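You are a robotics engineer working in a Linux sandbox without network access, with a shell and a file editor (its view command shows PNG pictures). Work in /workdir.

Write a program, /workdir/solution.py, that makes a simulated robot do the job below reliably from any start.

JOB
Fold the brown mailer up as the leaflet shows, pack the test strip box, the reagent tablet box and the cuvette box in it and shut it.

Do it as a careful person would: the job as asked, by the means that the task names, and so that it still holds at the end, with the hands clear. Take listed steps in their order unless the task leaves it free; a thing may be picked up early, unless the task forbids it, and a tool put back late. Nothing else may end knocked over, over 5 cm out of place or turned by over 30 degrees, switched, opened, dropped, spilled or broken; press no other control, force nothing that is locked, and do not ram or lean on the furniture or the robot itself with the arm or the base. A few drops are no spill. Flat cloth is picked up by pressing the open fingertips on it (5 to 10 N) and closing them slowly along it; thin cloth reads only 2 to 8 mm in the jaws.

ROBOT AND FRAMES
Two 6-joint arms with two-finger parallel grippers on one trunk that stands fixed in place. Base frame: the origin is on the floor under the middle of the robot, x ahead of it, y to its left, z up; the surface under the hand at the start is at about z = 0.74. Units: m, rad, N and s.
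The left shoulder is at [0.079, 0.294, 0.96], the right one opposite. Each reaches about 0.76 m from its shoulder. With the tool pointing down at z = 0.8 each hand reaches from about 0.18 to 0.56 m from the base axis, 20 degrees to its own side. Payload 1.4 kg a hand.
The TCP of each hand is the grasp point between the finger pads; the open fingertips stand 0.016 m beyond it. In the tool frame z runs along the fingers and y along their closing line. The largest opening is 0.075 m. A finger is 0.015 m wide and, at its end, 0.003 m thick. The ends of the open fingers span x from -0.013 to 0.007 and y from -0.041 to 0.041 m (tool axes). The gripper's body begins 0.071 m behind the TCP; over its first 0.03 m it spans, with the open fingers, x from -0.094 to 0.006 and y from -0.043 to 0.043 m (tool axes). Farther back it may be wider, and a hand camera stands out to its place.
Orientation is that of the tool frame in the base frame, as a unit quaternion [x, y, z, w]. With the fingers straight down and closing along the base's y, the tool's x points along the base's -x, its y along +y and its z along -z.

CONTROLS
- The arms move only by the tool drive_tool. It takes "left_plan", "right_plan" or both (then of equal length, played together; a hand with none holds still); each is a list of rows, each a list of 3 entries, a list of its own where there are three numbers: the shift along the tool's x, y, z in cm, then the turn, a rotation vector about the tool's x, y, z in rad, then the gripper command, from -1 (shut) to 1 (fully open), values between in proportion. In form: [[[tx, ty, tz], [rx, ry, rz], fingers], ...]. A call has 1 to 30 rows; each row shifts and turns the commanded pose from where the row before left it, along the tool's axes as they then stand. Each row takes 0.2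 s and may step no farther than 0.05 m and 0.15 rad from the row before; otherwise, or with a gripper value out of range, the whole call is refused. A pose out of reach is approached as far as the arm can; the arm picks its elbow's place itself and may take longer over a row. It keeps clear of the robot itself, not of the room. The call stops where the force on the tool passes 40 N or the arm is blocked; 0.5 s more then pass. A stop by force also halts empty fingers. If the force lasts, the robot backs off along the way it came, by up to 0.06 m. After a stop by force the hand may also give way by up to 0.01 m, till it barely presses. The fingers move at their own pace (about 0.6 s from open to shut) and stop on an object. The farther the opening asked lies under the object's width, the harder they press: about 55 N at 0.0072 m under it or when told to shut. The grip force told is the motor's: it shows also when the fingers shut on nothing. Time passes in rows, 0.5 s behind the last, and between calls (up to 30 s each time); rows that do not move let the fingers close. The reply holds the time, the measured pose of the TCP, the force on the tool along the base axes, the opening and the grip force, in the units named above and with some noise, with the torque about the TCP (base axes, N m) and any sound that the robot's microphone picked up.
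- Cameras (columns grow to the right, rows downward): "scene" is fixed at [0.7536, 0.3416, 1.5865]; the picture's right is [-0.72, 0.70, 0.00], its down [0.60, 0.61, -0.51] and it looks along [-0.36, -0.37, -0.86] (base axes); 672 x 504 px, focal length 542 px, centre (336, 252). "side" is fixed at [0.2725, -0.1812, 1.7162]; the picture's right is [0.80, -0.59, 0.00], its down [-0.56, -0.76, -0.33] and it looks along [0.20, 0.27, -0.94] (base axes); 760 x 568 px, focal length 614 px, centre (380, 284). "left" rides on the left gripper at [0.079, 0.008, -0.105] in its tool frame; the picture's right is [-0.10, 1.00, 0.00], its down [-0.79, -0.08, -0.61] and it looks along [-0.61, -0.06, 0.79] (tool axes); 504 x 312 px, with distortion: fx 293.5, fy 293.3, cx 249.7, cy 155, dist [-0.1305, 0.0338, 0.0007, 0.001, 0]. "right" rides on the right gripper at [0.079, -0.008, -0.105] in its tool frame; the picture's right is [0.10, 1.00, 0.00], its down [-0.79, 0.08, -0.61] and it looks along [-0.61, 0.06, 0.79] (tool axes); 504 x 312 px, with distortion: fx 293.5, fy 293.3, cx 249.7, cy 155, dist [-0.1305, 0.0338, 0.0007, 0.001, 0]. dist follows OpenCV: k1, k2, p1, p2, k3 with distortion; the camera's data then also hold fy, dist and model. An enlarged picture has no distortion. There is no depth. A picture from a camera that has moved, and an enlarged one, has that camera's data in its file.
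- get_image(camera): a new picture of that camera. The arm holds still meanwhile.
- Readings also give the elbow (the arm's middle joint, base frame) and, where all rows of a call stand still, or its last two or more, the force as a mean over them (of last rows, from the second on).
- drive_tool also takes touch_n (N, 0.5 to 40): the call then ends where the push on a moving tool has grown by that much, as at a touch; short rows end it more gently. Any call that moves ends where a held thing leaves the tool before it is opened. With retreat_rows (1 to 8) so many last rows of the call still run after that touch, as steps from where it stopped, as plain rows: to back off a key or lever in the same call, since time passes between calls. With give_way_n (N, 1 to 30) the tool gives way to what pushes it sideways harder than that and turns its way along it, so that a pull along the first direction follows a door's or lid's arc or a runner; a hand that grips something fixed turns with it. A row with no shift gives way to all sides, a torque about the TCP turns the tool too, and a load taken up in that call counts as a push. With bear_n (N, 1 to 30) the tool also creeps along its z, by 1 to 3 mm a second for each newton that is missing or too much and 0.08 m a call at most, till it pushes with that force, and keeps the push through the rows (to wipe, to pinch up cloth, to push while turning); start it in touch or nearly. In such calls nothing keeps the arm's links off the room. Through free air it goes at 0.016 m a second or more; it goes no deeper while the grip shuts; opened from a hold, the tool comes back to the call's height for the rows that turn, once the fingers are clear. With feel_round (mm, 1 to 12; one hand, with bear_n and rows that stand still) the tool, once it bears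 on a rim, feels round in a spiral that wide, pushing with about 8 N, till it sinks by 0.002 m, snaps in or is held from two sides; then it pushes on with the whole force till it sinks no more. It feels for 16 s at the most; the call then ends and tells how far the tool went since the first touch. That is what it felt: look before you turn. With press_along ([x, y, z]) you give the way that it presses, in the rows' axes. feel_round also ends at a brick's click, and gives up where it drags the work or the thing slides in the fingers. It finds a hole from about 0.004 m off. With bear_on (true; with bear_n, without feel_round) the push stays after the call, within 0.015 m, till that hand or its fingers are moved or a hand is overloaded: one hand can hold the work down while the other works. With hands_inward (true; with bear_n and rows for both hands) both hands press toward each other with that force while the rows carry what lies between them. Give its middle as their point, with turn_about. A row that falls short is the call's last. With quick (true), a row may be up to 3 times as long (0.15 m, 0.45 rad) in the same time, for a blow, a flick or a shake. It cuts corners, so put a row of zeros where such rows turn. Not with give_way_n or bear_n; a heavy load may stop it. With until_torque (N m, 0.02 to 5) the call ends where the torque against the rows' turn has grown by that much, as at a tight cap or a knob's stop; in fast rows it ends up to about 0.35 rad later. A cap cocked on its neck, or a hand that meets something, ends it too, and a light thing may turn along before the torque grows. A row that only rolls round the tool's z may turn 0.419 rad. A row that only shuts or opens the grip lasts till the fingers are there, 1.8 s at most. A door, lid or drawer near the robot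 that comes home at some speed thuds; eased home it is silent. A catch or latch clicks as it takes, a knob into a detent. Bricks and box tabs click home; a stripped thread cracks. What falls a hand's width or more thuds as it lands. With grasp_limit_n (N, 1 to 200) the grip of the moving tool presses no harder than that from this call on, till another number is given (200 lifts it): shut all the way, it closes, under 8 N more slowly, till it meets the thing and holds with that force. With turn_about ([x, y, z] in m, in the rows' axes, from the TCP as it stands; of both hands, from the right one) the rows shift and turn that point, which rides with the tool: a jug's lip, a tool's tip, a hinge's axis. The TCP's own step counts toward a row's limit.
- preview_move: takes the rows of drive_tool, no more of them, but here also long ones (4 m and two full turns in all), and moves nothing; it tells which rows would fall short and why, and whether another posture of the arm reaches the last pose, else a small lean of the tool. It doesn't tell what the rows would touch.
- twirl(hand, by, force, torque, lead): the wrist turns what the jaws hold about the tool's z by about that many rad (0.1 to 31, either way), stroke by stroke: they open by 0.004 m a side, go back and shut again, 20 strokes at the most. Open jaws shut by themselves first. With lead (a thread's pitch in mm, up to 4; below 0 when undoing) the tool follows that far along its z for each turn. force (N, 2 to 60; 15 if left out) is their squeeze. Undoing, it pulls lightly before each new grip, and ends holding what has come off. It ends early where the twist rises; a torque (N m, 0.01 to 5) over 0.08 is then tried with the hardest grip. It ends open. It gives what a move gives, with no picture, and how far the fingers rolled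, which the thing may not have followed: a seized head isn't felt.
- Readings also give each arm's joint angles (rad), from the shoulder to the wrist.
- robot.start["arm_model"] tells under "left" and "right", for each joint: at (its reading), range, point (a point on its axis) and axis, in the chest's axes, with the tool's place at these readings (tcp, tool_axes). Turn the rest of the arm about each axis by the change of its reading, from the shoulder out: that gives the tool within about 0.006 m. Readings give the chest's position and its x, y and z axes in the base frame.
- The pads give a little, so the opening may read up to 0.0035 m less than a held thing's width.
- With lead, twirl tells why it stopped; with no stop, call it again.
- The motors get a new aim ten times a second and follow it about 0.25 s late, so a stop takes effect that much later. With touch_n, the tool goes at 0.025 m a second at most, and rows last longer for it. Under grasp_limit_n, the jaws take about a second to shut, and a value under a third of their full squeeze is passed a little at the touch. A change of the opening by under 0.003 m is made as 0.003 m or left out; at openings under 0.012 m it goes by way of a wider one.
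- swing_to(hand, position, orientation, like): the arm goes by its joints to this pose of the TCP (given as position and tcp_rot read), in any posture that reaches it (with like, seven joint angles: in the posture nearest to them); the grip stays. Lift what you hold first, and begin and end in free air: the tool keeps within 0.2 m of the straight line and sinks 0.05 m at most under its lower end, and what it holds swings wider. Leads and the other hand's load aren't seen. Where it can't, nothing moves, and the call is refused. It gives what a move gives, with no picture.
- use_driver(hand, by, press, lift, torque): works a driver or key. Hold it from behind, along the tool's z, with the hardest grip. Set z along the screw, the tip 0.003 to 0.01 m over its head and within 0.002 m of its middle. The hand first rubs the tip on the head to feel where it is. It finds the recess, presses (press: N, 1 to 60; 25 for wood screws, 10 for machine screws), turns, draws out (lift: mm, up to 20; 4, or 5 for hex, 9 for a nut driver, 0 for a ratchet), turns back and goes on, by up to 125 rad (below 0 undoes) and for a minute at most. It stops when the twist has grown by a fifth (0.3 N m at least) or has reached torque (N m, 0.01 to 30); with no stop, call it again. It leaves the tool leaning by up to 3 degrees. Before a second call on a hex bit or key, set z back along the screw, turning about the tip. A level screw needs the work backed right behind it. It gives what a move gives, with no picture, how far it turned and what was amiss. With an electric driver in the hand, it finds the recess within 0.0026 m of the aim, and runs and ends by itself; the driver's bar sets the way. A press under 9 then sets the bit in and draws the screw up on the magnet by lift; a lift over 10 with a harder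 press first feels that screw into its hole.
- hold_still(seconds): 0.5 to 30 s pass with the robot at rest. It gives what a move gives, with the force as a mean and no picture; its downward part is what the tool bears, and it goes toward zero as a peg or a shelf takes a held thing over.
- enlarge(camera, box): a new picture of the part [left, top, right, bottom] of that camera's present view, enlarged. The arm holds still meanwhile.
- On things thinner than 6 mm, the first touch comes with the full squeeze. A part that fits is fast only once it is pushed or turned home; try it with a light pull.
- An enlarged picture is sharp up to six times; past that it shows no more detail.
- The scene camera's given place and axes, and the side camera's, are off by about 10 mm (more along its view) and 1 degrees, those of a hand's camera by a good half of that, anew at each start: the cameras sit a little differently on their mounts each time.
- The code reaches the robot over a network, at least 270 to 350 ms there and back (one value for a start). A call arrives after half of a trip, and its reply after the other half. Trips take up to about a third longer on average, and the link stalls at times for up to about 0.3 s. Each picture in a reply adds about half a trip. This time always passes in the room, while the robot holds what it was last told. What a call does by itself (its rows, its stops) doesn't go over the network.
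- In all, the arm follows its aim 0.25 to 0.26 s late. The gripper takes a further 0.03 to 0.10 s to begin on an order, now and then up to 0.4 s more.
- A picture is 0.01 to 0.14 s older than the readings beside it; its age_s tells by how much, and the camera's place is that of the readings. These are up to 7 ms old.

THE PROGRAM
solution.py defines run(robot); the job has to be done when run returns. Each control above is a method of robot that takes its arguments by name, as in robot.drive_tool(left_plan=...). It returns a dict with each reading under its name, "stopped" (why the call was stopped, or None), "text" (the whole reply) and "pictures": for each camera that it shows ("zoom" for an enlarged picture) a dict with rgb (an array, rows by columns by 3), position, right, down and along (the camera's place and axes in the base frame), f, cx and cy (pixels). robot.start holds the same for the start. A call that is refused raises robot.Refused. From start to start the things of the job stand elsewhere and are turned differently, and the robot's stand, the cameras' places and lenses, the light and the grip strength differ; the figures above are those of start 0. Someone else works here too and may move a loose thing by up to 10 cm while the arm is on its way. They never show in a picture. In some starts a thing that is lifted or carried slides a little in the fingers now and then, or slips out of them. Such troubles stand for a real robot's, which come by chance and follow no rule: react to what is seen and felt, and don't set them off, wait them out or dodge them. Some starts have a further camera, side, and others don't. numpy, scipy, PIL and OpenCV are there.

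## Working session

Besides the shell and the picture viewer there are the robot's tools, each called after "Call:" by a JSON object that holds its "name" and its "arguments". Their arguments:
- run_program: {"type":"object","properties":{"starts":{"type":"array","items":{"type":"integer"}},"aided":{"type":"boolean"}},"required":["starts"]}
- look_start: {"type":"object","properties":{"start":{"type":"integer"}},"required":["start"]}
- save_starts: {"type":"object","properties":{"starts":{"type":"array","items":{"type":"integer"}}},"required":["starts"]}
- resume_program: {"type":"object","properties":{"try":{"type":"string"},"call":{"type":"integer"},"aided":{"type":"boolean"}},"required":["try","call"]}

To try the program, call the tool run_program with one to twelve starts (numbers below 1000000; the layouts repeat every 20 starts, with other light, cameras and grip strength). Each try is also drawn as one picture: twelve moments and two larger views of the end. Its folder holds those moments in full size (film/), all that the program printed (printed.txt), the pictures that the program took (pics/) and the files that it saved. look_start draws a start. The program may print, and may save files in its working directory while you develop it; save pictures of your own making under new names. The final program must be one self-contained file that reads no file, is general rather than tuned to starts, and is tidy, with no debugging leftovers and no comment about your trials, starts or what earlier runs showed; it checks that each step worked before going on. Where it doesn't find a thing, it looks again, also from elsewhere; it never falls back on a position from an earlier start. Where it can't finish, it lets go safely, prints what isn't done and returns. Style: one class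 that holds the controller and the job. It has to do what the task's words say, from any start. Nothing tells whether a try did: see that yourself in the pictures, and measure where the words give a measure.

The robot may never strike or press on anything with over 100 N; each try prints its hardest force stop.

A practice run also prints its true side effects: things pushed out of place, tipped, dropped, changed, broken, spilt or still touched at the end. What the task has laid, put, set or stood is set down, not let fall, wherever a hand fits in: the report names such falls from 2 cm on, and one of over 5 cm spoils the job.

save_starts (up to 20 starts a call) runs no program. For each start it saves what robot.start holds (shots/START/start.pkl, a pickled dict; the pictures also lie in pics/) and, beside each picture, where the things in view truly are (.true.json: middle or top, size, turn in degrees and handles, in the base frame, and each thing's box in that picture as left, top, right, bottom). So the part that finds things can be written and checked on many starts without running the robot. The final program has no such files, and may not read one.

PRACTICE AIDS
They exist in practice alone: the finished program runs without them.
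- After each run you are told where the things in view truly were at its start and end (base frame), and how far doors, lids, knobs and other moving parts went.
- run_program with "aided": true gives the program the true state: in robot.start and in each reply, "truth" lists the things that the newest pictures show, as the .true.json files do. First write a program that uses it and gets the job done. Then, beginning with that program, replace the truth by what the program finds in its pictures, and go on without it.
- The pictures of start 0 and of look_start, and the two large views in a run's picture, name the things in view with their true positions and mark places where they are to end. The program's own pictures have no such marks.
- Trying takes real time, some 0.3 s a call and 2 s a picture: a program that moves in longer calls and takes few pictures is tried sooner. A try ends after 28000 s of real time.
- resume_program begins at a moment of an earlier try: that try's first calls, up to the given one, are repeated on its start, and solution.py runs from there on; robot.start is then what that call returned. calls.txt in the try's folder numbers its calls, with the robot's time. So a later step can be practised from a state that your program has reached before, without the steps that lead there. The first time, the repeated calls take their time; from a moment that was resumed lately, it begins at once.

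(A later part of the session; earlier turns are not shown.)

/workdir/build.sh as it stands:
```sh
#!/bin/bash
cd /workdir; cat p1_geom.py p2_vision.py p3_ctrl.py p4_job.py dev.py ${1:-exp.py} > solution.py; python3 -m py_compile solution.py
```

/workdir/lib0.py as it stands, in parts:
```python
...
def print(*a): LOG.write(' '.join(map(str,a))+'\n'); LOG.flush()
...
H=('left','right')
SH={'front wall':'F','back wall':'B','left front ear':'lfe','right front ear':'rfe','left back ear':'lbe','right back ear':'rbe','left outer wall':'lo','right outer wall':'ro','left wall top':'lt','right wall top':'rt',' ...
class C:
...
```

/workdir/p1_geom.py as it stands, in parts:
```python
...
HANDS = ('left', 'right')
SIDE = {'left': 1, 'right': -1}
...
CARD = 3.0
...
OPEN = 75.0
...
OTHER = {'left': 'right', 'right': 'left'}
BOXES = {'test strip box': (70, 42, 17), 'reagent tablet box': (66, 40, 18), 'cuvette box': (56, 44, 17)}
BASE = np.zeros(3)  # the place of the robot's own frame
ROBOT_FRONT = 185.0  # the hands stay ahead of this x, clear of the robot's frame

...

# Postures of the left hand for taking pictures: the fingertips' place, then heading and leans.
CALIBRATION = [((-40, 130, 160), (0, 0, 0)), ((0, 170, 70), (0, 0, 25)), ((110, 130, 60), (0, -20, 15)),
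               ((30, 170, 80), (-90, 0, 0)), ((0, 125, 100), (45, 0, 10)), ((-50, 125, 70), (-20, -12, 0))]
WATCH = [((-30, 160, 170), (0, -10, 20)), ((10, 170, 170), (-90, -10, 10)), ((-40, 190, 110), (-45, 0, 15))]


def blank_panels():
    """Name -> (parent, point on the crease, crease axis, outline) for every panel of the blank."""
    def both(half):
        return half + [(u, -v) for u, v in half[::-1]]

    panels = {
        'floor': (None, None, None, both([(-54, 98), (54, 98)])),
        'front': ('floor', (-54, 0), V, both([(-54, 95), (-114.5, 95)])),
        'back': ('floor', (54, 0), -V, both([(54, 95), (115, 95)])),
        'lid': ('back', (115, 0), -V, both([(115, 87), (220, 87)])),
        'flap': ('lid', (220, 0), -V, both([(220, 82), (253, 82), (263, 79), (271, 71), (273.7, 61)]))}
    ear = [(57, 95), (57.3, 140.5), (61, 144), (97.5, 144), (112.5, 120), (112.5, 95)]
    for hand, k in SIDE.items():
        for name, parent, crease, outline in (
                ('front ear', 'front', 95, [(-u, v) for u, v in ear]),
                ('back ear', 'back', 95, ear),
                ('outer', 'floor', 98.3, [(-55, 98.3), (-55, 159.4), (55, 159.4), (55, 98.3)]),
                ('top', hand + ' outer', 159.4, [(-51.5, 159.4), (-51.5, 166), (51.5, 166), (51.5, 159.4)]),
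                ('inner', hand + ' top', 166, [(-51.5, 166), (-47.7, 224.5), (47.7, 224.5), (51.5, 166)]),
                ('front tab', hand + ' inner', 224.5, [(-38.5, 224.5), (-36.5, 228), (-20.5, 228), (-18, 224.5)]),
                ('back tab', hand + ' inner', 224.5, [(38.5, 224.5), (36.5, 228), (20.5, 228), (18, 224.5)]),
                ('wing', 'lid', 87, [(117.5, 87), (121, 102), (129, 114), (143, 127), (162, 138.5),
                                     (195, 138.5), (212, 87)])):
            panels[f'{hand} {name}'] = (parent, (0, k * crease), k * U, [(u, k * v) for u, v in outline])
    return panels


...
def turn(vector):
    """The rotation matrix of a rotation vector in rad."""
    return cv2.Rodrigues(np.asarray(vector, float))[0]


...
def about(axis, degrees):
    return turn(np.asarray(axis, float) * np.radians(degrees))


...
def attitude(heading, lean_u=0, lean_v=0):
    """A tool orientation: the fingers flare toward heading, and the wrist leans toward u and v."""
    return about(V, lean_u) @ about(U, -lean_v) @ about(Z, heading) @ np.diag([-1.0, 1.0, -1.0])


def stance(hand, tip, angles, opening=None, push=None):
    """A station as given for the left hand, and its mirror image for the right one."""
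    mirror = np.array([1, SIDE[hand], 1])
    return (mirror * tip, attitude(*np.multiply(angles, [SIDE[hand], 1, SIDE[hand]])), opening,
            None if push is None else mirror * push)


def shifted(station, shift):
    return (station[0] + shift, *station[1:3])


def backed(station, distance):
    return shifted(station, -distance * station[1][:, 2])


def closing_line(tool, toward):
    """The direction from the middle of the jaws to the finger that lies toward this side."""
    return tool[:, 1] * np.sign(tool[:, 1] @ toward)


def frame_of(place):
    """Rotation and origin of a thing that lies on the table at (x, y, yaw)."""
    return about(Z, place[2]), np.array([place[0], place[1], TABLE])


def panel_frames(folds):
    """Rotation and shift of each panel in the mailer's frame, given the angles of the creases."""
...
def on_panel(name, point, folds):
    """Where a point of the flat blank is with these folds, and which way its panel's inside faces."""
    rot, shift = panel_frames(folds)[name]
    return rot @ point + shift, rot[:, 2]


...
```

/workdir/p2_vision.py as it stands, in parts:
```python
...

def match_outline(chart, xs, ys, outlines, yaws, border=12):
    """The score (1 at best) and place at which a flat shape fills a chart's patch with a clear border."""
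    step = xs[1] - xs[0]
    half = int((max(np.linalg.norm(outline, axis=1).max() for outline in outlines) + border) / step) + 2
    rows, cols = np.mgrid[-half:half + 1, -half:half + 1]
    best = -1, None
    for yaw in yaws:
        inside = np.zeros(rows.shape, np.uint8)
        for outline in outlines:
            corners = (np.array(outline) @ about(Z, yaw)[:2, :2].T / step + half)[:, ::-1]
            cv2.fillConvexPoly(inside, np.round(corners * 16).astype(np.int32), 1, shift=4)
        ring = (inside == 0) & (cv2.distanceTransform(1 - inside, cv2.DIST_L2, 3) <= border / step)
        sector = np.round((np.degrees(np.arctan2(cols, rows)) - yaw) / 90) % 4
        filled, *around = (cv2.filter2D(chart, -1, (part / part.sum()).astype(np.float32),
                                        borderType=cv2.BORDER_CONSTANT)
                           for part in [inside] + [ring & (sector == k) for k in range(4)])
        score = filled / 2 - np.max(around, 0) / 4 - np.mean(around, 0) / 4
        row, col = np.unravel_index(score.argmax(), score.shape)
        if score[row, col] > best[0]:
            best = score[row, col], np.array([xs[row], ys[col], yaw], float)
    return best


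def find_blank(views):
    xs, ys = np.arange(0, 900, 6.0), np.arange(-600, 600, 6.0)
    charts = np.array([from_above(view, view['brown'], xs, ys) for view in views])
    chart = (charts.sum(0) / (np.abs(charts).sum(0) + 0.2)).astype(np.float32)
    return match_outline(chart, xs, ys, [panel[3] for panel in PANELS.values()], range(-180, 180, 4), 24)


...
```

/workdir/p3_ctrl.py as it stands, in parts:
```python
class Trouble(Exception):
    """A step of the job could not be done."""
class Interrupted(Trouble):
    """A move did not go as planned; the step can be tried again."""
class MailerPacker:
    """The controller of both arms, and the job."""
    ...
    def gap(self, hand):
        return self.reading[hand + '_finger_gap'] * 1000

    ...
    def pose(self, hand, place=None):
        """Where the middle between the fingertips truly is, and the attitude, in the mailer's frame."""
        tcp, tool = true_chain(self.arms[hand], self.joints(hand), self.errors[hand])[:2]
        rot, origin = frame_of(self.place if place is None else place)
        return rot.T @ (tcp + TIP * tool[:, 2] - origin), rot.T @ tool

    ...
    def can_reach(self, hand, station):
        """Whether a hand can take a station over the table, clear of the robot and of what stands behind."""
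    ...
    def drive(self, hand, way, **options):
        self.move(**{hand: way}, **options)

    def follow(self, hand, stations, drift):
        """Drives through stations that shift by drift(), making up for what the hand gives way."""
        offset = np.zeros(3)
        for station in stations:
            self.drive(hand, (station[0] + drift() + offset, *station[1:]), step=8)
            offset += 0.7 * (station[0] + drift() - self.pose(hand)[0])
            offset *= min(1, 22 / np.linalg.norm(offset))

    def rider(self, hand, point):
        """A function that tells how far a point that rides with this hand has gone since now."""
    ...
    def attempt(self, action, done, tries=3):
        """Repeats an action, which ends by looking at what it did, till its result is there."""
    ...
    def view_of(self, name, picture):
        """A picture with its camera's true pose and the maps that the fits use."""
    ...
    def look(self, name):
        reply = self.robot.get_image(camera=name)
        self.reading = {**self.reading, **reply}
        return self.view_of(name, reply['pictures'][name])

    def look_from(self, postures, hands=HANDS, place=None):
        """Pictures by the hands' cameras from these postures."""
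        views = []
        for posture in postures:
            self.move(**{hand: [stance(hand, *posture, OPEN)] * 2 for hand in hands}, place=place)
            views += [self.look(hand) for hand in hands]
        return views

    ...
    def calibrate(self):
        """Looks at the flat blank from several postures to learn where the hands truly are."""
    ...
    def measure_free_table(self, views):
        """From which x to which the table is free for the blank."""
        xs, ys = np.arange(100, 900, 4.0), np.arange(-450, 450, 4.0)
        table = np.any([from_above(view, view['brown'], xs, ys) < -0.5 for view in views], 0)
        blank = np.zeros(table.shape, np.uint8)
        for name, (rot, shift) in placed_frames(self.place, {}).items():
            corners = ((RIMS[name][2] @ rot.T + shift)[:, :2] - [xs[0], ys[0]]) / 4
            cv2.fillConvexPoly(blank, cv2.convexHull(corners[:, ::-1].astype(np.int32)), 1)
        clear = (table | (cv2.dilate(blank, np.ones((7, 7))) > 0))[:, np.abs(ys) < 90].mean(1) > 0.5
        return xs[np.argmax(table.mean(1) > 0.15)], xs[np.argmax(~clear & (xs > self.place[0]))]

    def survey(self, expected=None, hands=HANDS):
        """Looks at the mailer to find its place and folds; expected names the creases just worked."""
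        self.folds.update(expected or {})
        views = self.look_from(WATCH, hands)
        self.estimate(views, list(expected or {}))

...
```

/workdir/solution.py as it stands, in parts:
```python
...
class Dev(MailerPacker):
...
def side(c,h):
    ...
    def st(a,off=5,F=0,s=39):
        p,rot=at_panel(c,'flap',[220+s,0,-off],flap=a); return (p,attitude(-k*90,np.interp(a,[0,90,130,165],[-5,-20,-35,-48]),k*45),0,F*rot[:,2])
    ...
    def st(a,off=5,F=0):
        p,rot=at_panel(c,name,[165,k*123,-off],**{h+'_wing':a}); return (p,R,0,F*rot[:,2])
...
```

```bash
cd /workdir; cat > p4_job.py <<'E'

    def get_ready(self):
        """Finds the blank, calibrates both arms on it and measures the free table."""
        views = [self.view_of(name, picture) for name, picture in self.robot.start['pictures'].items()]
        for posture in SEARCH[:3]:
            views += self.look_from([posture], place=BASE) + [self.look('scene')]
            score, self.place = find_blank(views)
            if score > 0.3 and self.calibrate():
                self.measure_free_table(self.look_from(SEARCH[:3:2], place=BASE) + [self.look('scene')])
                return
            views = []
        raise Trouble('the flat blank was not found')

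    # ---- The small boxes

    def side_of(self, place):
        return 'left' if place[1] > 0 else 'right'

    def in_mailer_frame(self, place):
        return np.r_[(about(Z, -self.place[2]) @ (place - self.place))[:2], place[2] - self.place[2]]

    def rest(self, *hands):
        self.move(**{hand: stance(hand, *WATCH[0]) for hand in hands or HANDS})

    def close_look(self, name, place):
        """The place of a box as seen from close above, or None if it is not about there."""
        hand, (u, v, _) = self.side_of(place), self.in_mailer_frame(place)
        k, within = SIDE[hand], self.folds['back'] > 45 and abs(v) < 190 and u < 100
        if within:
            tip = frame_of(self.place)[0] @ [min(u, 0) - 12, v + k * 15, 125] + [*self.place[:2], 0]
            options = [(tip, about(Z, self.place[2]) @ attitude(-k * 90, -8, 0), 30)]
        else:
            options = [backed(self.box_grip(place, k * heading, lean, OPEN), 115)
                       for lean in (0, -17, -33) for heading in (0, -45, 45, -90)]
        for station in options:
            if self.can_reach(hand, station):
                self.drive(hand, [station] * 2, place=BASE)
                score, seen = find_box(self.look(hand), name, place, (45, 45))
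                return seen if score > 0.55 else None
        return None

    def locate(self, name):
        """Looks for a box where it was last, then all over the table."""
        place = self.close_look(name, self.boxes[name]) if name in self.boxes else None
        for posture in SEARCH * 2:
            if place is not None:
                self.boxes[name] = place
                return place
            self.rest()
            score, guess = max((find_box(view, name, (450, 0), (290, 540))
                                for view in self.look_from([posture], place=BASE)), key=lambda found: found[0])
            if score > 0.5:
                self.rest()
                place = self.close_look(name, guess)
        raise Trouble(f'the {name} was not found')

    def box_grip(self, place, heading, lean, opening=0, lift=0):
        """The station that holds a box across its width, with the wrist leaning along its length."""
        yaw = about(Z, heading)
        return np.array([*place[:2], 6 + lift]) + yaw @ U * lean / 4, yaw @ attitude(0, lean, 0), opening

    def plan_grip(self, hand, place, leans):
        """The heading and lean at which a hand can take a box, or None."""
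        heading = (place[2] + 90) % 180 - 90
        for lean in leans:
            for turned in (heading, heading - 180 * np.sign(heading)):
                if all(self.can_reach(hand, self.box_grip(place, turned, lean, lift=lift)) for lift in (0, 60)):
                    return turned, lean
        return None

    def pick_up(self, hand, name, heading, lean):
        place, width = self.boxes[name], BOXES[name][1]
        self.drive(hand, [self.box_grip(place, heading, lean, width + 24, lift) for lift in (70, 25, 0)],
                   place=BASE, step=25)
        self.drive(hand, [self.box_grip(place, heading, lean)] * 6, place=BASE, grasp_limit_n=16)
        if abs(self.gap(hand) - width) > 5:
            raise Interrupted(f'the {name} was missed')

    def carry(self, hand, name, way, place):
        """Carries a box along these stations and sets it down at the last."""
        try:
            self.drive(hand, way, place=place, step=25)
        finally:
            self.boxes[name] = np.r_[self.pose(hand, BASE)[0][:2], 0]
        width = self.gap(hand)
        if width < BOXES[name][1] - 6:
            raise Interrupted(f'the {name} slipped out')
        loose = (*way[-1][:2], width + 6)
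        self.drive(hand, [loose] * 3 + [shifted(loose, 25 * Z), shifted(loose, [-5, 0, 90])], place=place,
                   step=25, grasp_limit_n=200)

    def park(self, name):
        """Moves a box to a free spot at the side of the table, with its length along x."""
        place = self.boxes[name]
        hand = self.side_of(place)
        others = [other[:2] for key, other in self.boxes.items() if key != name]
        spots = [np.array([x, SIDE[hand] * PARKED]) for x in (400, 500, 450, 350, 550)]
        spot = next(spot for spot in spots if all(np.linalg.norm(spot - other) > 95 for other in others))
        grip = self.plan_grip(hand, place, (0, -17, -33, 15))
        if not grip:
            raise Trouble(f'the {name} is out of reach')
        self.pick_up(hand, name, *grip)
        self.carry(hand, name, [self.box_grip(place, *grip, lift=30), self.box_grip(spot, 0, grip[1], lift=30),
                                self.box_grip(spot, 0, grip[1], lift=6), self.box_grip(spot, 0, grip[1])], BASE)

    def clear_work_area(self):
        """Makes sure that no box lies where the blank or the hands will pass."""
        for name in BOXES:
            self.locate(name)
        for name in BOXES:
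            for _ in range(5):
                if abs(self.locate(name)[1]) > PARKED - 35:
                    break
                try:
                    self.park(name)
                except Interrupted:
                    self.let_go()
            else:
                raise Trouble(f'the {name} could not be moved aside')
        self.rest()

    def put_in(self, name, slot):
        place = self.boxes[name]
        hand = self.side_of(place)
        grip = self.plan_grip(hand, place, [-33])
        if not grip:
            return self.park(name)
        self.pick_up(hand, name, *grip)
        rot, tilt = frame_of(self.place)[0], about(U, slot / 6)

        def over(v, lift, tilted=np.eye(3)):
            tip, tool, _ = self.box_grip((2, v), 0, -33, lift=lift)
            return rot @ tip + [*self.place[:2], 0], rot @ tilted @ tool, 0

        beside = SIDE[hand] * 200
        self.carry(hand, name, [self.box_grip(place, *grip, lift=30), over(beside, 30), over(beside * 0.8, 88),
                                *(over(slot, lift + abs(slot) / 18, tilt) for lift in (85, 30, 12, CARD))], BASE)

    def pack(self, name, slot):
        for _ in range(6):
            u, v, _ = self.in_mailer_frame(self.locate(name))
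            if abs(u) < 40 and abs(v) < 75:
                return self.rest()
            try:
                self.put_in(name, slot)
            except Interrupted:
                self.let_go()
        raise Trouble(f'the {name} could not be packed')

    # ---- The front and back walls

    def drag(self, goal, u, v):
        """Slides the mailer to goal under the fingertips, which press on it at u and at v on each side."""
        start, ways = self.place, {}
        count = int(max(np.linalg.norm((goal - start)[:2]) / 10, abs(goal[2] - start[2]) / 4)) + 2
        for hand, k in SIDE.items():
            path = [about(Z, place[2]) @ [u, k * v, 2] + [place[0], place[1], 0]
                    for place in np.linspace(start, goal, count)]
            tool = about(Z, (start[2] + goal[2]) / 2) @ attitude(k * 60, -6, k * 10)
            pull = (path[-1] - path[0]) / (np.linalg.norm(path[-1] - path[0]) + 1)
            ways[hand] = ([(path[0] + z * Z, tool, 0) for z in (60, 6, 1)] + [(path[0], tool, 0, -12 * Z)]
                          + [(tip, tool, 0, 12 * (0.3 * pull - Z)) for tip in path]
                          + [(path[-1], tool, 0, -12 * Z)] + [(path[-1] + z * Z, tool, 0) for z in (2, 50)])
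        self.move(**ways, place=BASE)
        self.place = goal
        self.survey()

    def bring_to(self, x, u=-10, v=135):
        goal = np.array([x, 0.0, 0.0])
        self.attempt(partial(self.drag, goal, u, v), lambda: (np.abs(self.place - goal) < [7, 15, 4]).all(), 4)

    def prise(self, wall):
        """Lifts a flat wall a little: one finger holds its crease down, the other takes its edge up."""
        outward = U if wall == 'back' else -U

        def lever(angle, press, span, opening=0, share=0.0):
            rot, shift = panel_frames({wall: angle})[wall]
            tool = rot @ turn(np.cross(Z, outward) * 3 / span) @ attitude(-90)
            across, force = closing_line(tool, rot @ outward), -press * Z
            edge = rot @ ((114.5 if opening else 112.5) * outward + 103 * V) + shift
            return (edge - 1.2 * Z - across * span / 2, tool, opening,
                    np.r_[force, np.cross(across * span * (share - 0.5), force)])

        ready, top = lever(0, 0, 63, 63), 37
        self.drive('left', [shifted(ready, 40 * Z), shifted(ready, 8 * Z)])
        self.drive('left', [shifted(ready, 1.5 * Z), lever(0, 32, 63, 63, 0.2)], step=5)
        self.drive('left', [lever(0, 32, 57, share=0.1)] * 6, grasp_limit_n=26)
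        self.drive('left', [lever(angle, 32, 56) for angle in np.linspace(5, top, 7)], spin=4)
        self.wait(2)
        self.drive('left', lever(0.36 * top, 15, 56), spin=5)
        loose = lever(0.36 * top, 0, 63, 63)
        self.drive('left', [loose, loose, backed(loose, 50)], grasp_limit_n=200)
        self.survey({wall: 13})

    def holder(self, u, v, tool, press, pull=0):
        """The stations that bring shut fingertips down to hold the card, and those that lift them."""
        on = (np.array([u, v, 2.0]), tool, 0)
        return ([backed(on, 50), shifted(on, 6 * Z), shifted(on, Z), (*on, -press / 2 * Z), (*on, [pull, 0, -press])],
                [shifted(on, 2 * Z), shifted(on, 10 * Z), backed(on, 50)])

    def lift_back(self):
        """Takes the lid's left wing between the open fingers and swings the back wall half up."""
        def fork(angle, push=0, out=0):
            tool, rot = about(-V, 15 + angle / 4) @ attitude(0, 0, 60), about(-V, angle)
            edge = [54, 138.5 + out, CARD / 2] + rot @ [131, 0, -CARD / 2]
            return (edge + 16 * tool[:, 2] - 6 * tool[:, 0] + 15 * closing_line(tool, Z), tool, 30,
                    push * rot @ [0, -0.4, 1])

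        down, up = self.holder(-5, -30, attitude(90, -20, -30), 20)
        start = self.folds['back'] - 2.5
        self.move(stance('left', (140, 190, 90), (-45, 0, 30), 30), down[0])
        self.move(fork(start, out=35), down)
        self.move(fork(start), step=15)
        self.move([fork(angle, 2.2) for angle in np.linspace(start + 9, 110, 10)], step=20)
        self.wait(4)
        self.move([fork(angle) for angle in (95, 80, 65, 55)] + [fork(55, out=60)], step=20)
        self.move(right=up)
        self.survey({'back': 51, 'left wing': 8})

    def overfold_front(self):
        """Pushes the front wall so far over that it springs back to upright."""
        def stick(angle, push=0, off=0):
            tool = attitude(np.interp(angle, [90, 140], [90, 125]), -18, -25)
            tip = [-54, 2, CARD / 2] + about(V, angle) @ [-np.interp(angle, [90, 115], [60, 50]), 0, -CARD / 2]
            return (tip + np.interp(angle, [90, 115], [10, 0]) * tool[:, 2] - (4 + off) * U, tool, 0,
                    push * about(V, max(angle, 45)) @ Z)

        down, up = self.holder(30, 0, attitude(-90, 8, 30), 26, -3)
        start = self.folds['front']
        self.move(down[0], shifted(stick(start, off=8), 50 * Z))
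        self.move(down, stick(start, off=8))
        self.move(right=[stick(start, 3)] * 3, step=8)
        self.move(right=[stick(angle, 7.5) for angle in (20, 30, 45, 60, 75, 90, 105, 120, 130, 140, 146, 150, 150)
                         if angle > start], step=8)
        self.wait(6)
        self.move(right=[stick(angle) for angle in (130, 110, 90)] + [stick(75, off=5), backed(stick(75, off=5), 60)],
                  step=15)
        self.move(up)
        self.survey({'front': 88, 'left front ear': -20, 'right front ear': -20})

    def overfold_back(self):
        """Draws the back wall and the lid so far over that they spring back to upright."""
        def stick(angle, radius, lean_u, lean_v, over=0, push=0, off=0):
            tool, rot = attitude(-90, lean_u, lean_v), about(-V, angle)
            return ([54, -20, CARD / 2] + rot @ [radius, 0, -CARD / 2] + over * tool[:, 2]
                    + (4 + off) * closing_line(tool, U), tool, 0, push * rot[:, 2])

        down, up = self.holder(0, -150, attitude(0, 0, -30), 20)
        start = self.folds['back']
        self.move(stance('left', (60, 120, 250), (-90, -35, 40), 0), stance('right', (-20, 190, 100), (0, 0, 30), 0))
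        self.move(stick(start, 220, -35, 40, -20, off=12), down[0])
        self.move(stick(start, 220, -35, 40, 25, off=12), down)
        self.move([stick(angle, 220, -32, 37, 25, 1) for angle in np.linspace(start + 3, 88, 3)], step=20)
        self.move([stick(100, 220, -15, 25, 25, 1.4), stick(112, 195, 0, 20, 0, 1.5), stick(125, 140, 0, 20, 0, 2.1),
                   stick(135, 85, 0, 20, 0, 3.5)], step=15)
        self.move([stick(angle, 70, 0, 20, 0, 7) for angle in (143, 147, 147)], step=5)
        self.wait(6)
        self.move([stick(135, 85, 0, 20), stick(125, 140, 0, 20), stick(110, 195, 0, 20), stick(95, 220, -20, 30, 20),
                   stick(80, 220, -30, 35, 15), stick(80, 220, -30, 35, -25)], step=25)
        self.move(stance('left', (40, 170, 260), (-45, -10, 30)), up)
        self.survey({'back': 87, 'left back ear': -15, 'right back ear': -15})

    def raise_wall(self, wall, x, action, least):
        def lift():
            self.bring_to(x, *((80, 120) if self.folds['back'] < 5 else ()))
            action()
        self.attempt(lift, lambda: self.folds[wall] > least)

    # ---- The ears and the side walls

    def vise(self, hand, opening=0, press=0, wall=None, tilt=0):
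        """The station of a hand that pinches the front wall; tilt raises the mailer's far side so much."""
        k = SIDE[hand]
        bend = about(V, (self.folds['front'] if wall is None else wall) - 90)
        tip = [-54, k * 58, CARD / 2] + bend @ (32 * Z)
        pivot = k * (98 if self.folds[hand + ' outer'] > 45 else 228) * V
        roll = about(U, -k * np.degrees(tilt / (abs(pivot[1]) + 228)))
        return roll @ (tip - pivot) + pivot, roll @ bend @ attitude(-k * 90, 0, k * 36), opening, -press * Z

    @contextlib.contextmanager
    def front_wall_held(self, hand):
        wide = self.vise(hand, 36)
        self.drive(hand, [backed(wide, 70), backed(wide, 35), wide])
        self.drive(hand, [self.vise(hand)] * 4)
        if not 0.5 < self.gap(hand) < 7:
            raise Interrupted('the front wall was missed')
        self.drive(hand, [self.vise(hand, wall=88, press=press) for press in (5, 14)])
        self.folds['front'] = 88
        self.survey(hands=[OTHER[hand]])
        yield
        loose = self.vise(hand, 30, wall=87)
        self.drive(hand, [self.vise(hand, wall=88), loose, loose, backed(loose, 80)])

    def fold_ear(self, hand, wall):
        name = f'{hand} {wall} ear'
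        u, angles = (88, (80, -30, 33)) if wall == 'back' else (-88, (72, 2, 30))
        tool = stance(hand, 0, angles)[1]

        def stick(angle, off=5, push=0):
            tip, inward = on_panel(name, [u, SIDE[hand] * 133, -off], {**self.folds, name: angle})
            return tip, tool, 0, push * inward

        start = min(self.folds[name], 40)
        behind = stick(start, 26)
        self.drive(hand, [backed(behind, 90), backed(behind, 40), behind])
        self.drive(hand, [stick(angle, push=2.8) for angle in np.linspace(start, 142, 12)], step=12)
        self.wait(5)
        self.drive(hand, [stick(angle) for angle in (120, 100, 80, 62)] + [backed(stick(62), 90)], step=20)

    def fold_ears(self, hand):
        def fold():
            with self.front_wall_held(OTHER[hand]):
                for wall, name in ears.items():
                    if self.folds[name] < 55:
                        self.fold_ear(hand, wall)
            self.survey(dict.fromkeys(ears.values(), 82))

        ears = {wall: f'{hand} {wall} ear' for wall in ('back', 'front')}
        self.attempt(fold, lambda: all(self.folds[name] >= 55 for name in ears.values()))

    def nudge_back_wall(self, hand):
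        """Pushes the back wall upright from behind, so that its ear lies low."""
        def stick(u, v, z, push=0):
            return stance(hand, (u, v, z), (0, 0, 58), 0, -push * U)

        self.drive(hand, [stick(60, 200, 90), stick(92, 150, 50), stick(92, 80, 38)])
        self.drive(hand, [stick(66, 80, 40, 2), stick(60, 80, 40, 5), stick(60, 80, 40, 5)], step=10)
        self.drive(hand, [stick(80, 80, 40), stick(80, 170, 60)])

    def roll_side(self, hand):
        """Stands a side wall up, rolls its inner wall over the ears and snaps the tabs into their slots."""
        k, other, way = SIDE[hand], OTHER[hand], []
        for v, z, lean_u, lean_v, opening, push_v, push_z in SIDE_ROLL:
            tool = about(U, -k * lean_v) @ attitude(0, lean_u, 0)
            way.append(([-8, k * v, z] + k * tool[:, 1] * opening / 2, tool, opening, [0, k * push_v, push_z]))

        def astride(v, z, opening=0, press=0):
            return stance(hand, (-8, v, z), (0, -28, 0), opening, -press * Z)

        with self.front_wall_held(other):
            self.nudge_back_wall(hand)
            self.move(**{hand: [shifted(way[0], [0, k * 45, 62]), shifted(way[0], [0, k * 45, 2])],
                         other: [self.vise(other, wall=90), self.vise(other, wall=92, tilt=40)]})
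            self.drive(hand, way[0])
            self.drive(other, [self.vise(other, wall=90), self.vise(other, wall=91, press=15)], step=5)
            self.drive(hand, way[1:6], step=15)
            for part in (way[6:8], way[8:10], way[10:12], way[12:]):
                self.drive(hand, part, step=10)
            self.drive(hand, [astride(86, 22, 32)] * 2)
            for squeeze in (18, 22, 26):
                self.drive(hand, [astride(93, 23)] * 6, grasp_limit_n=squeeze)
                if self.gap(hand) < 11:
                    break
            for z, press in ((22, 10), (20, 16), (17, 20), (14, 22), (11, 22)):
                self.drive(hand, [astride(94, z, 0, press)] * 2)
                if 'click' in self.reading['text']:
                    break
            self.drive(hand, [astride(94, self.pose(hand)[0][2] + 2)] * 2)
            self.drive(hand, [astride(94, 14, 20)] * 2, grasp_limit_n=200)
            self.drive(hand, backed(astride(95, 10, 22), 100))
        self.folds.update({f'{hand} top': 82, f'{hand} back ear': 90, f'{hand} front ear': 90, 'back': 90})
        self.survey({f'{hand} outer': 90, f'{hand} inner': 98})

    def side_is_up(self, hand):
        return self.folds[hand + ' outer'] > 75 and self.folds[hand + ' inner'] > 60

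    # ---- The lid

    @contextlib.contextmanager
    def lid_held(self, hand):
        def jaws(opening):
            return stance(hand, (54, 72, 118), (-90, 0, 70), opening)

        self.drive(hand, [shifted(backed(jaws(40), 110), [-40, 0, 20]), backed(jaws(40), 100), backed(jaws(40), 40),
                          jaws(40)])
        self.drive(hand, [jaws(0)] * 4)
        if not 0.5 < self.gap(hand) < 7:
            raise Interrupted('the lid was missed')
        self.folds['lid'] = 0
        yield
        self.drive(hand, [jaws(24)] * 3 + [backed(jaws(24), 100)])

    def fold_flap(self, hand):
        def stick(angle, off=5, push=0):
            tip, inward = on_panel('flap', [263, 0, -off], {**self.folds, 'flap': angle})
            lean = np.interp(angle, [0, 90, 130], [-5, -20, -35])
            return tip, stance(hand, 0, (-90, lean, 45))[1], 0, push * inward

        behind = stick(0, 20)
        self.drive(hand, [shifted(behind, [-30, SIDE[hand] * 120, 30]), backed(behind, 45), behind])
        self.follow(hand, [stick(angle, push=6.5) for angle in (*range(0, 112, 15), 112, 112)],
                    self.rider(OTHER[hand], [54, 0, 167]))
        self.wait(5)
        self.drive(hand, [stick(angle) for angle in (97, 80, 63, 47)] + [backed(stick(47), 90)], step=20)
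        self.drive(hand, stance(hand, (20, 210, 200), (0, 0, 48)))

    def fold_wing(self, hand, top):
        name = hand + ' wing'

        def stick(angle, off=5, push=0):
            tip, inward = on_panel(name, [163, SIDE[hand] * 124, -off], {**self.folds, name: angle})
            lean = np.interp(angle, [0, 60, 150], [10, 0, -14])
            return tip, stance(hand, 0, (78, lean, 50))[1], 0, push * inward

        start = min(self.folds[name], 40)
        behind, drift = stick(start, 22), self.rider(OTHER[hand], [54, SIDE[hand] * 87, 110])
        self.drive(hand, [backed(behind, 110), backed(behind, 45), behind])
        self.drive(hand, [stick(angle, push=4.5) for angle in np.linspace(start, top - 25, 11)], step=12)
        self.follow(hand, [stick(angle, push=4) for angle in (top - 12, top, top, top)], drift)
        self.wait(5)
        self.drive(hand, [stick(angle) for angle in (120, 100, 80, 62)] + [backed(stick(62), 90)], step=20)

    def fold_flap_and_right_wing(self):
        with self.lid_held('left'):
            if self.folds['flap'] < 45:
                self.fold_flap('right')
                self.survey({'flap': 64}, hands=['right'])
            if self.folds['right wing'] < 60:
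                self.fold_wing('right', 155)
        self.survey({'flap': 64, 'right wing': 88})

    def fold_left_wing(self):
        with self.front_wall_held('right'):
            self.fold_wing('left', 160)
        self.survey({'left wing': 88})

    def shut(self):
        """Brings the lid down in the open fingers, tucks the flap in and presses the lid home."""
        def cradle(lid, flap, along, lean, push_u=0, push_z=0, slack=0):
            folds, tool = {'back': 90, 'lid': lid, 'flap': flap}, attitude(90, lean, -25)
            across, on_flap = closing_line(tool, U), on_panel('flap', [220 + along, 15, 0], folds)[0]
            corner, inward = on_panel('lid', [220, 0, 0], folds)
            opening = (corner - on_flap) @ inward / (across @ inward) + slack
            return on_flap + across * opening / 2 + 2.5 * Z, tool, opening, [push_u, 0, push_z]

        def presser(lid, opening):
            tool, tip = attitude(90, -25, -25), on_panel('lid', [200, 15, -1], {'back': 90, 'lid': lid})[0]
            return tip - closing_line(tool, U) * opening / 2 + 2.5 * Z, tool, opening, -6 * Z

        def backstop(u=63, v=28, z=42, push=0):
            return stance('left', (u, v, z), (0, 0, 58), 0, -push * U)

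        first = cradle(0, 100, 22, -4, 0, -7, 5)
        self.move([backstop(70, 230, 90), backstop(95, 150, 50), backstop(85), backstop()],
                  [([-40, -110, 230], *first[1:3]), shifted(first, [0, -10, 40]), shifted(first, 22 * Z)])
        self.move(right=first, step=5)
        for lid, push_u, push_z in ((5, -1.5, -8), (12, -1.5, -7), (20, -1, -5.5), (30, -0.8, -4), (40, -0.5, -3.5),
                                    (48, 0, -3)):
            self.move(right=cradle(lid, max(101 - lid, 74), 22, -4, push_u, push_z), step=5)
        for tuck in ((50, 80, 26, -12, 1, -3.5), (52, 92, 30, -20, 2.5, -4), (53, 104, 32, -25, 4, -4.5),
                     (54, 113, 32, -25, 4.7, -4.8), (60, 113, 30, -25, 4.7, -4.8), (66, 112, 24, -25, 5, -5)):
            self.move([backstop(push=max(tuck[4] - 1.5, 0))] * 2, [cradle(*tuck)] * 2, step=4)
        for lid, opening in ((68, 42), (72, 52), (78, 56), (84, 56), (88, 56), (90, 56), (91, 56)):
            self.move(right=[presser(lid, opening)] * 2, step=4)
        self.wait(6)
        last = presser(91, 56)
        self.move([backstop(90, 60, 45), backstop(90, 220, 100)],
                  [shifted(last, 8 * Z), shifted(last, [-30, -120, 100])], step=15)
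        self.wait(3)
        self.folds.update({'left wing': 90, 'right wing': 90})
        self.survey({'lid': 90, 'flap': 90})

    # ---- The job

    def steps(self):
        """The job's steps in their order, each with what it does."""
        def near():
            return min(max(330, self.free[0] + 65), self.free[1] - 285)

        yield 'find the mailer', self.get_ready
        yield 'make room for folding', self.clear_work_area
        yield 'prise the back wall up', lambda: self.raise_wall('back', near(), partial(self.prise, 'back'), 8)
        yield 'lift the back wall', partial(self.attempt, self.lift_back, lambda: self.folds['back'] > 38)
        yield 'prise the front wall up', partial(self.raise_wall, 'front', 358, partial(self.prise, 'front'), 8)
        yield 'fold the front wall', partial(self.raise_wall, 'front', 394, self.overfold_front, 75)
        yield 'fold the back wall', partial(self.attempt, self.overfold_back, lambda: self.folds['back'] > 74)
        for hand in HANDS:
            yield f'fold the {hand} ears in', partial(self.fold_ears, hand)
        for hand in HANDS:
            yield f'roll the {hand} wall', partial(self.attempt, partial(self.roll_side, hand),
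                                                   partial(self.side_is_up, hand))
        for name, slot in zip(BOXES, (53, 0, -53)):
            yield f'pack the {name}', partial(self.pack, name, slot)
        yield 'fold the flap and the right wing', partial(
            self.attempt, self.fold_flap_and_right_wing,
            lambda: self.folds['flap'] >= 45 and self.folds['right wing'] >= 60)
        yield 'fold the left wing', partial(self.attempt, self.fold_left_wing, lambda: self.folds['left wing'] >= 60)
        yield 'shut the lid', partial(self.attempt, self.shut, lambda: self.folds['lid'] > 84, 1)

    def do_job(self):
        steps = list(self.steps())
        for number, (text, step) in enumerate(steps):
            try:
                step()
            except (Trouble, self.robot.Refused) as trouble:
                self.let_go()
                print(f'Could not {text}: {trouble}. Not done:', ', '.join(text for text, _ in steps[number:]))
                return
        print('The mailer is folded, packed and shut.')


def run(robot):
    MailerPacker(robot).do_job()
E
python3 - <<'E'
s=open('/workdir/p1_geom.py').read()
s=s.replace('''WATCH = [''','''SEARCH = [((300, 270, 230), (0, 0, 10)), ((410, 290, 200), (0, -12, 0)), ((450, 220, 200), (0, -30, 0)),
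          ((280, 380, 230), (-90, 0, 0))]
WATCH = [''',1)
s=s.replace('''

def blank_panels():''','''
# The way of the finger that rolls a side wall: v, z, the leans, the opening and the push along v and z.
SIDE_ROLL = [(205, 9, -10, 56, 0, 0, 0), (198, 30, -12, 56, 0, -0.5, 1.5), (183, 56, -16, 56, 0, -1, 1.5),
             (160, 82, -20, 56, 30, -1.5, 1), (132, 98, -24, 56, 58, -2, 0.5), (104, 103, -28, 56, 60, -2.5, 0),
             (84, 102, -28, 56, 60, -5, -1), (68, 97, -28, 54, 60, -4.5, -3), (54, 80, -28, 35, 56, -2, -5),
             (50, 62, -28, 18, 54, 0, -6), (50, 45, -28, 5, 52, 2, -6), (54, 28, -28, 0, 48, 3, -5),
             (56, 20, -28, 0, 46, 3, -3)]


def blank_panels():''',1)
s=s.replace('''ROBOT_FRONT =''','''PARKED = 430.0  # boxes wait this far to the side, clear of the folding
ROBOT_FRONT =''',1)
open('/workdir/p1_geom.py','w').write(s)
s=open('/workdir/p3_ctrl.py').read()
s=s.replace("        return xs[np.argmax(table.mean(1) > 0.15)], xs","        self.free = xs[np.argmax(table.mean(1) > 0.25)], xs")
open('/workdir/p3_ctrl.py','w').write(s)
s=open('/workdir/p2_vision.py').read()
s=s.replace("def match_outline(chart, xs, ys, outlines, yaws, border=12):","def match_outline(chart, xs, ys, outlines, yaws, border=12, strict=0.5):")
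s=s.replace("score = filled / 2 - np.max(around, 0) / 4 - np.mean(around, 0) / 4","score = (filled - strict * np.max(around, 0) - (1 - strict) * np.mean(around, 0)) / 2")
s=s.replace("range(-180, 180, 4), 24)","range(-180, 180, 4), 24, 0)")
open('/workdir/p2_vision.py','w').write(s)
E
cat > dev.py <<'E'


# ======== development only
import pickle, time, os, sys, glob, traceback
np.set_printoptions(precision=1,suppress=True,linewidth=220)
LOG=open('log.txt','w');T0=time.time()
def log(*a): LOG.write(' '.join(map(str,a))+'\n'); LOG.flush()
NM={'front wall':'front','back wall':'back','lid':'lid','tuck flap':'flap'}
for _h in HANDS: NM.update({f'{_h} front ear':f'{_h} front ear',f'{_h} back ear':f'{_h} back ear',f'{_h} outer wall':f'{_h} outer',f'{_h} wall top':f'{_h} top',f'{_h} inner wall':f'{_h} inner',f'{_h} lid wing':f'{_h} wing'})
def short(n): return ''.join(w[0] for w in n.split()) if ' ' in n else n
class Spy:
    def __init__(s,robot,n=0,truth={}): s.r=robot; s.start=robot.start; s.Refused=robot.Refused; s.n=n; s.truth={**truth,**{t['name']:t for t in robot.start.get('truth',[])}}
    def __getattr__(s,k):
        def f(**kw):
            s.n+=1; r=getattr(s.r,k)(**kw)
            s.truth.update({t['name']:t for t in r.get('truth') or []})
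            return r
        return f
_fb=find_box
def find_box(view,name,middle,reach,floor=0):
    r=_fb(view,name,middle,reach,floor); t=DEV.tbox(name); d=None if t is None else np.r_[(r[1]-t)[:2],((r[1]-t)[2]+90)%180-90]
    log(f'B {short(name)} {"near" if reach[0]<99 else "far"} {r[0]:.2f} {r[1]} err {d}'); DEV.dump('box',dict(views=[view],name=name,middle=middle,reach=reach,truth=t)); return r
class Dev(MailerPacker):
    TRUTH=False; DUMP=True; TRIES=None
    def __init__(s,robot,ck=None):
        global DEV; DEV=s
        if ck:
            d=pickle.load(open('/workdir/runs/'+ck+'.pkl','rb')); s.__dict__.update(d); s.robot=Spy(robot,d['calls'],d.get('truth',{})); s.reading={**s.reading,**robot.start}
        else: super().__init__(Spy(robot)); s.bias=np.zeros(3); s.next=0
        s.last={}
    def save(s,name):
        d={k:v for k,v in s.__dict__.items() if k!='robot'}; d['calls']=s.robot.n; d['truth']=s.robot.truth; d['reading']={k:v for k,v in s.reading.items() if k!='pictures'}
        pickle.dump(d,open(name+'.pkl','wb'))
    def dump(s,kind,d):
        if s.DUMP:
            d['views']=[{k:(cv2.imencode('.png',x)[1] if k=='rgb' else x) for k,x in v.items() if k not in('brown','hidden')} for v in d['views']]
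            pickle.dump(d,open(f'{kind}_{s.robot.n:03d}_{len(glob.glob(kind+"_*")):03d}.pkl','wb'))
    def tbox(s,name):
        t=s.robot.truth.get(name)
        if t: return np.array([t['centre'][0]*1000,t['centre'][1]*1000,(t['yaw']+90+180)%360-180])+s.bias
    def tplace(s): return s.tbox('brown mailer')
    def tfolds(s): return {NM[n[13:]]:t['now'] for n,t in s.robot.truth.items() if 'now' in t}
    def state(s):
        if s.tplace() is None or s.place is None: return ''
        t=s.robot.truth['brown mailer']; st={**s.tfolds(),**dict(zip(('U','V','TH'),s.in_mailer_frame(s.tplace()))),'tilt':t['tilt']}
        o=' '.join(f'{short(k)}={v:.0f}' for k,v in st.items() if abs(v-s.last.get(k,0))>1.2); s.last.update({k:v for k,v in st.items() if abs(v-s.last.get(k,0))>1.2}); return o
    def move(s,left=None,right=None,**kw):
        try: super().move(left,right,**kw)
        finally:
            f=sys._getframe(1)
            while f.f_code.co_name in('drive','follow','look_from','rest'): f=f.f_back
            o=f"  #{s.robot.n} {f.f_code.co_name}:{f.f_lineno}"
            for h,w in zip(HANDS,(left,right)):
                if w is not None:
                    w=w[-1] if isinstance(w,list) else w; p=s.pose(h,kw.get('place'))[0]
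                    o+=f" |{h[0]} {p.round().astype(int)} e{p-w[0]} F{np.round(s.reading[h+'_wrist_force']).astype(int)} g{s.gap(h):.1f}"
            ex=[l[:150] for l in s.reading['text'].split('\n') if not (l.startswith(('left_','right_','time','chest','stops so')) or 'joints allow' in l)]
            log(o,*ex,'>',s.state())
    def wait(s,seconds): super().wait(seconds); log(f'  #{s.robot.n} wait >',s.state())
    def command_for(s,hand,tip,tool,push,joints,place):
        r=super().command_for(hand,tip,tool,push,joints,place); q=r[1]; rg=s.arms[hand]['range']; m=np.degrees(np.minimum(q-rg[:,0],rg[:,1]-q))
        if m.min()<2 or q[2]<.4: log('  LIMIT',hand,tip,np.degrees(q).round())
        return r
    def let_go(s): log('X let_go',repr(sys.exc_info()[1])); super().let_go()
    def solve_errors(s,shots):
        p=s.place; c=super().solve_errors(shots)
        if s.tplace() is not None: s.bias=s.bias+s.place-s.tplace()
        log(f'C cost {c:.1f} shots {len(shots)} coarse {p} -> {s.place} bias {s.bias}'); return c
    def measure_free_table(s,views):
        s.dump('free',dict(views=views,place=s.place)); super().measure_free_table(views); log('C free',s.free)
    def estimate(s,views,creases):
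        p,f=s.place.copy(),dict(s.folds); s.dump('sv',dict(views=views,place=p,folds=f,creases=creases,tplace=s.tplace(),tfolds=s.tfolds())); t0=time.time()
        try: super().estimate(views,creases)
        except Trouble:
            log('X estimate failed')
            if not s.TRUTH: raise
        tf=s.tfolds()
        log(f'S #{s.robot.n} {s.place} err {None if s.tplace() is None else s.place-s.tplace()}',' '.join(f'{short(k)}={v:.0f}'+(f'({s.folds[k]:.0f})' if abs(s.folds[k]-v)>2.5 else '') for k,v in tf.items() if abs(v)>2.5 or abs(s.folds[k])>2.5) if tf else {short(k):round(v) for k,v in s.folds.items() if abs(v)>2})
        if s.TRUTH: s.place=s.tplace(); s.folds.update(tf)
        s.last.update(U=0,V=0,TH=0)
    def go(s,last=99):
        for i,(text,step) in enumerate(list(s.steps())):
            if s.next<=i<=last:
                log(f'== {i} {text}: call {s.robot.n} t {s.reading["time"]:.0f} real {time.time()-T0:.0f}'); s.next=i; s.save(f'ck{i}')
                try: step()
                except (Trouble,s.robot.Refused) as e: log('X FAILED',text,repr(e)); return
                except Exception: log('X',traceback.format_exc()); return
        s.next=last+1; s.save(f'ck{last+1}'); log(f'== end: call {s.robot.n} t {s.reading["time"]:.0f} real {time.time()-T0:.0f}')
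        for b in BOXES:
            if s.tbox(b) is not None: log('E',b,s.in_mailer_frame(s.tbox(b)),s.robot.truth[b]['centre'][2],s.robot.truth[b]['tilt'])
E
cat > exp.py <<'E'
def run(robot):
    Dev.TRUTH=True
    Dev(robot).go(3)
E
cat > l.sh <<'E'
#!/bin/bash
# l.sh [run number] [egrep pattern]: the logs of a run's starts
n=${1:-$(ls runs | sort -V | tail -1 | cut -d_ -f1)}; [ "$n" = . ] && n=$(ls runs | sort -V | tail -1 | cut -d_ -f1)
for d in runs/${n}*; do echo "#### $d"; grep -E "${2:-^[^ ]|LIMIT|stopp|reach}" $d/log.txt | cut -c1-${W:-230}; cat $d/printed.txt; done
E
chmod +x l.sh
./build.sh; df -h /workdir | tail -1
```

```text
/dev/vda        252G  1.9G   80G   3% /
```

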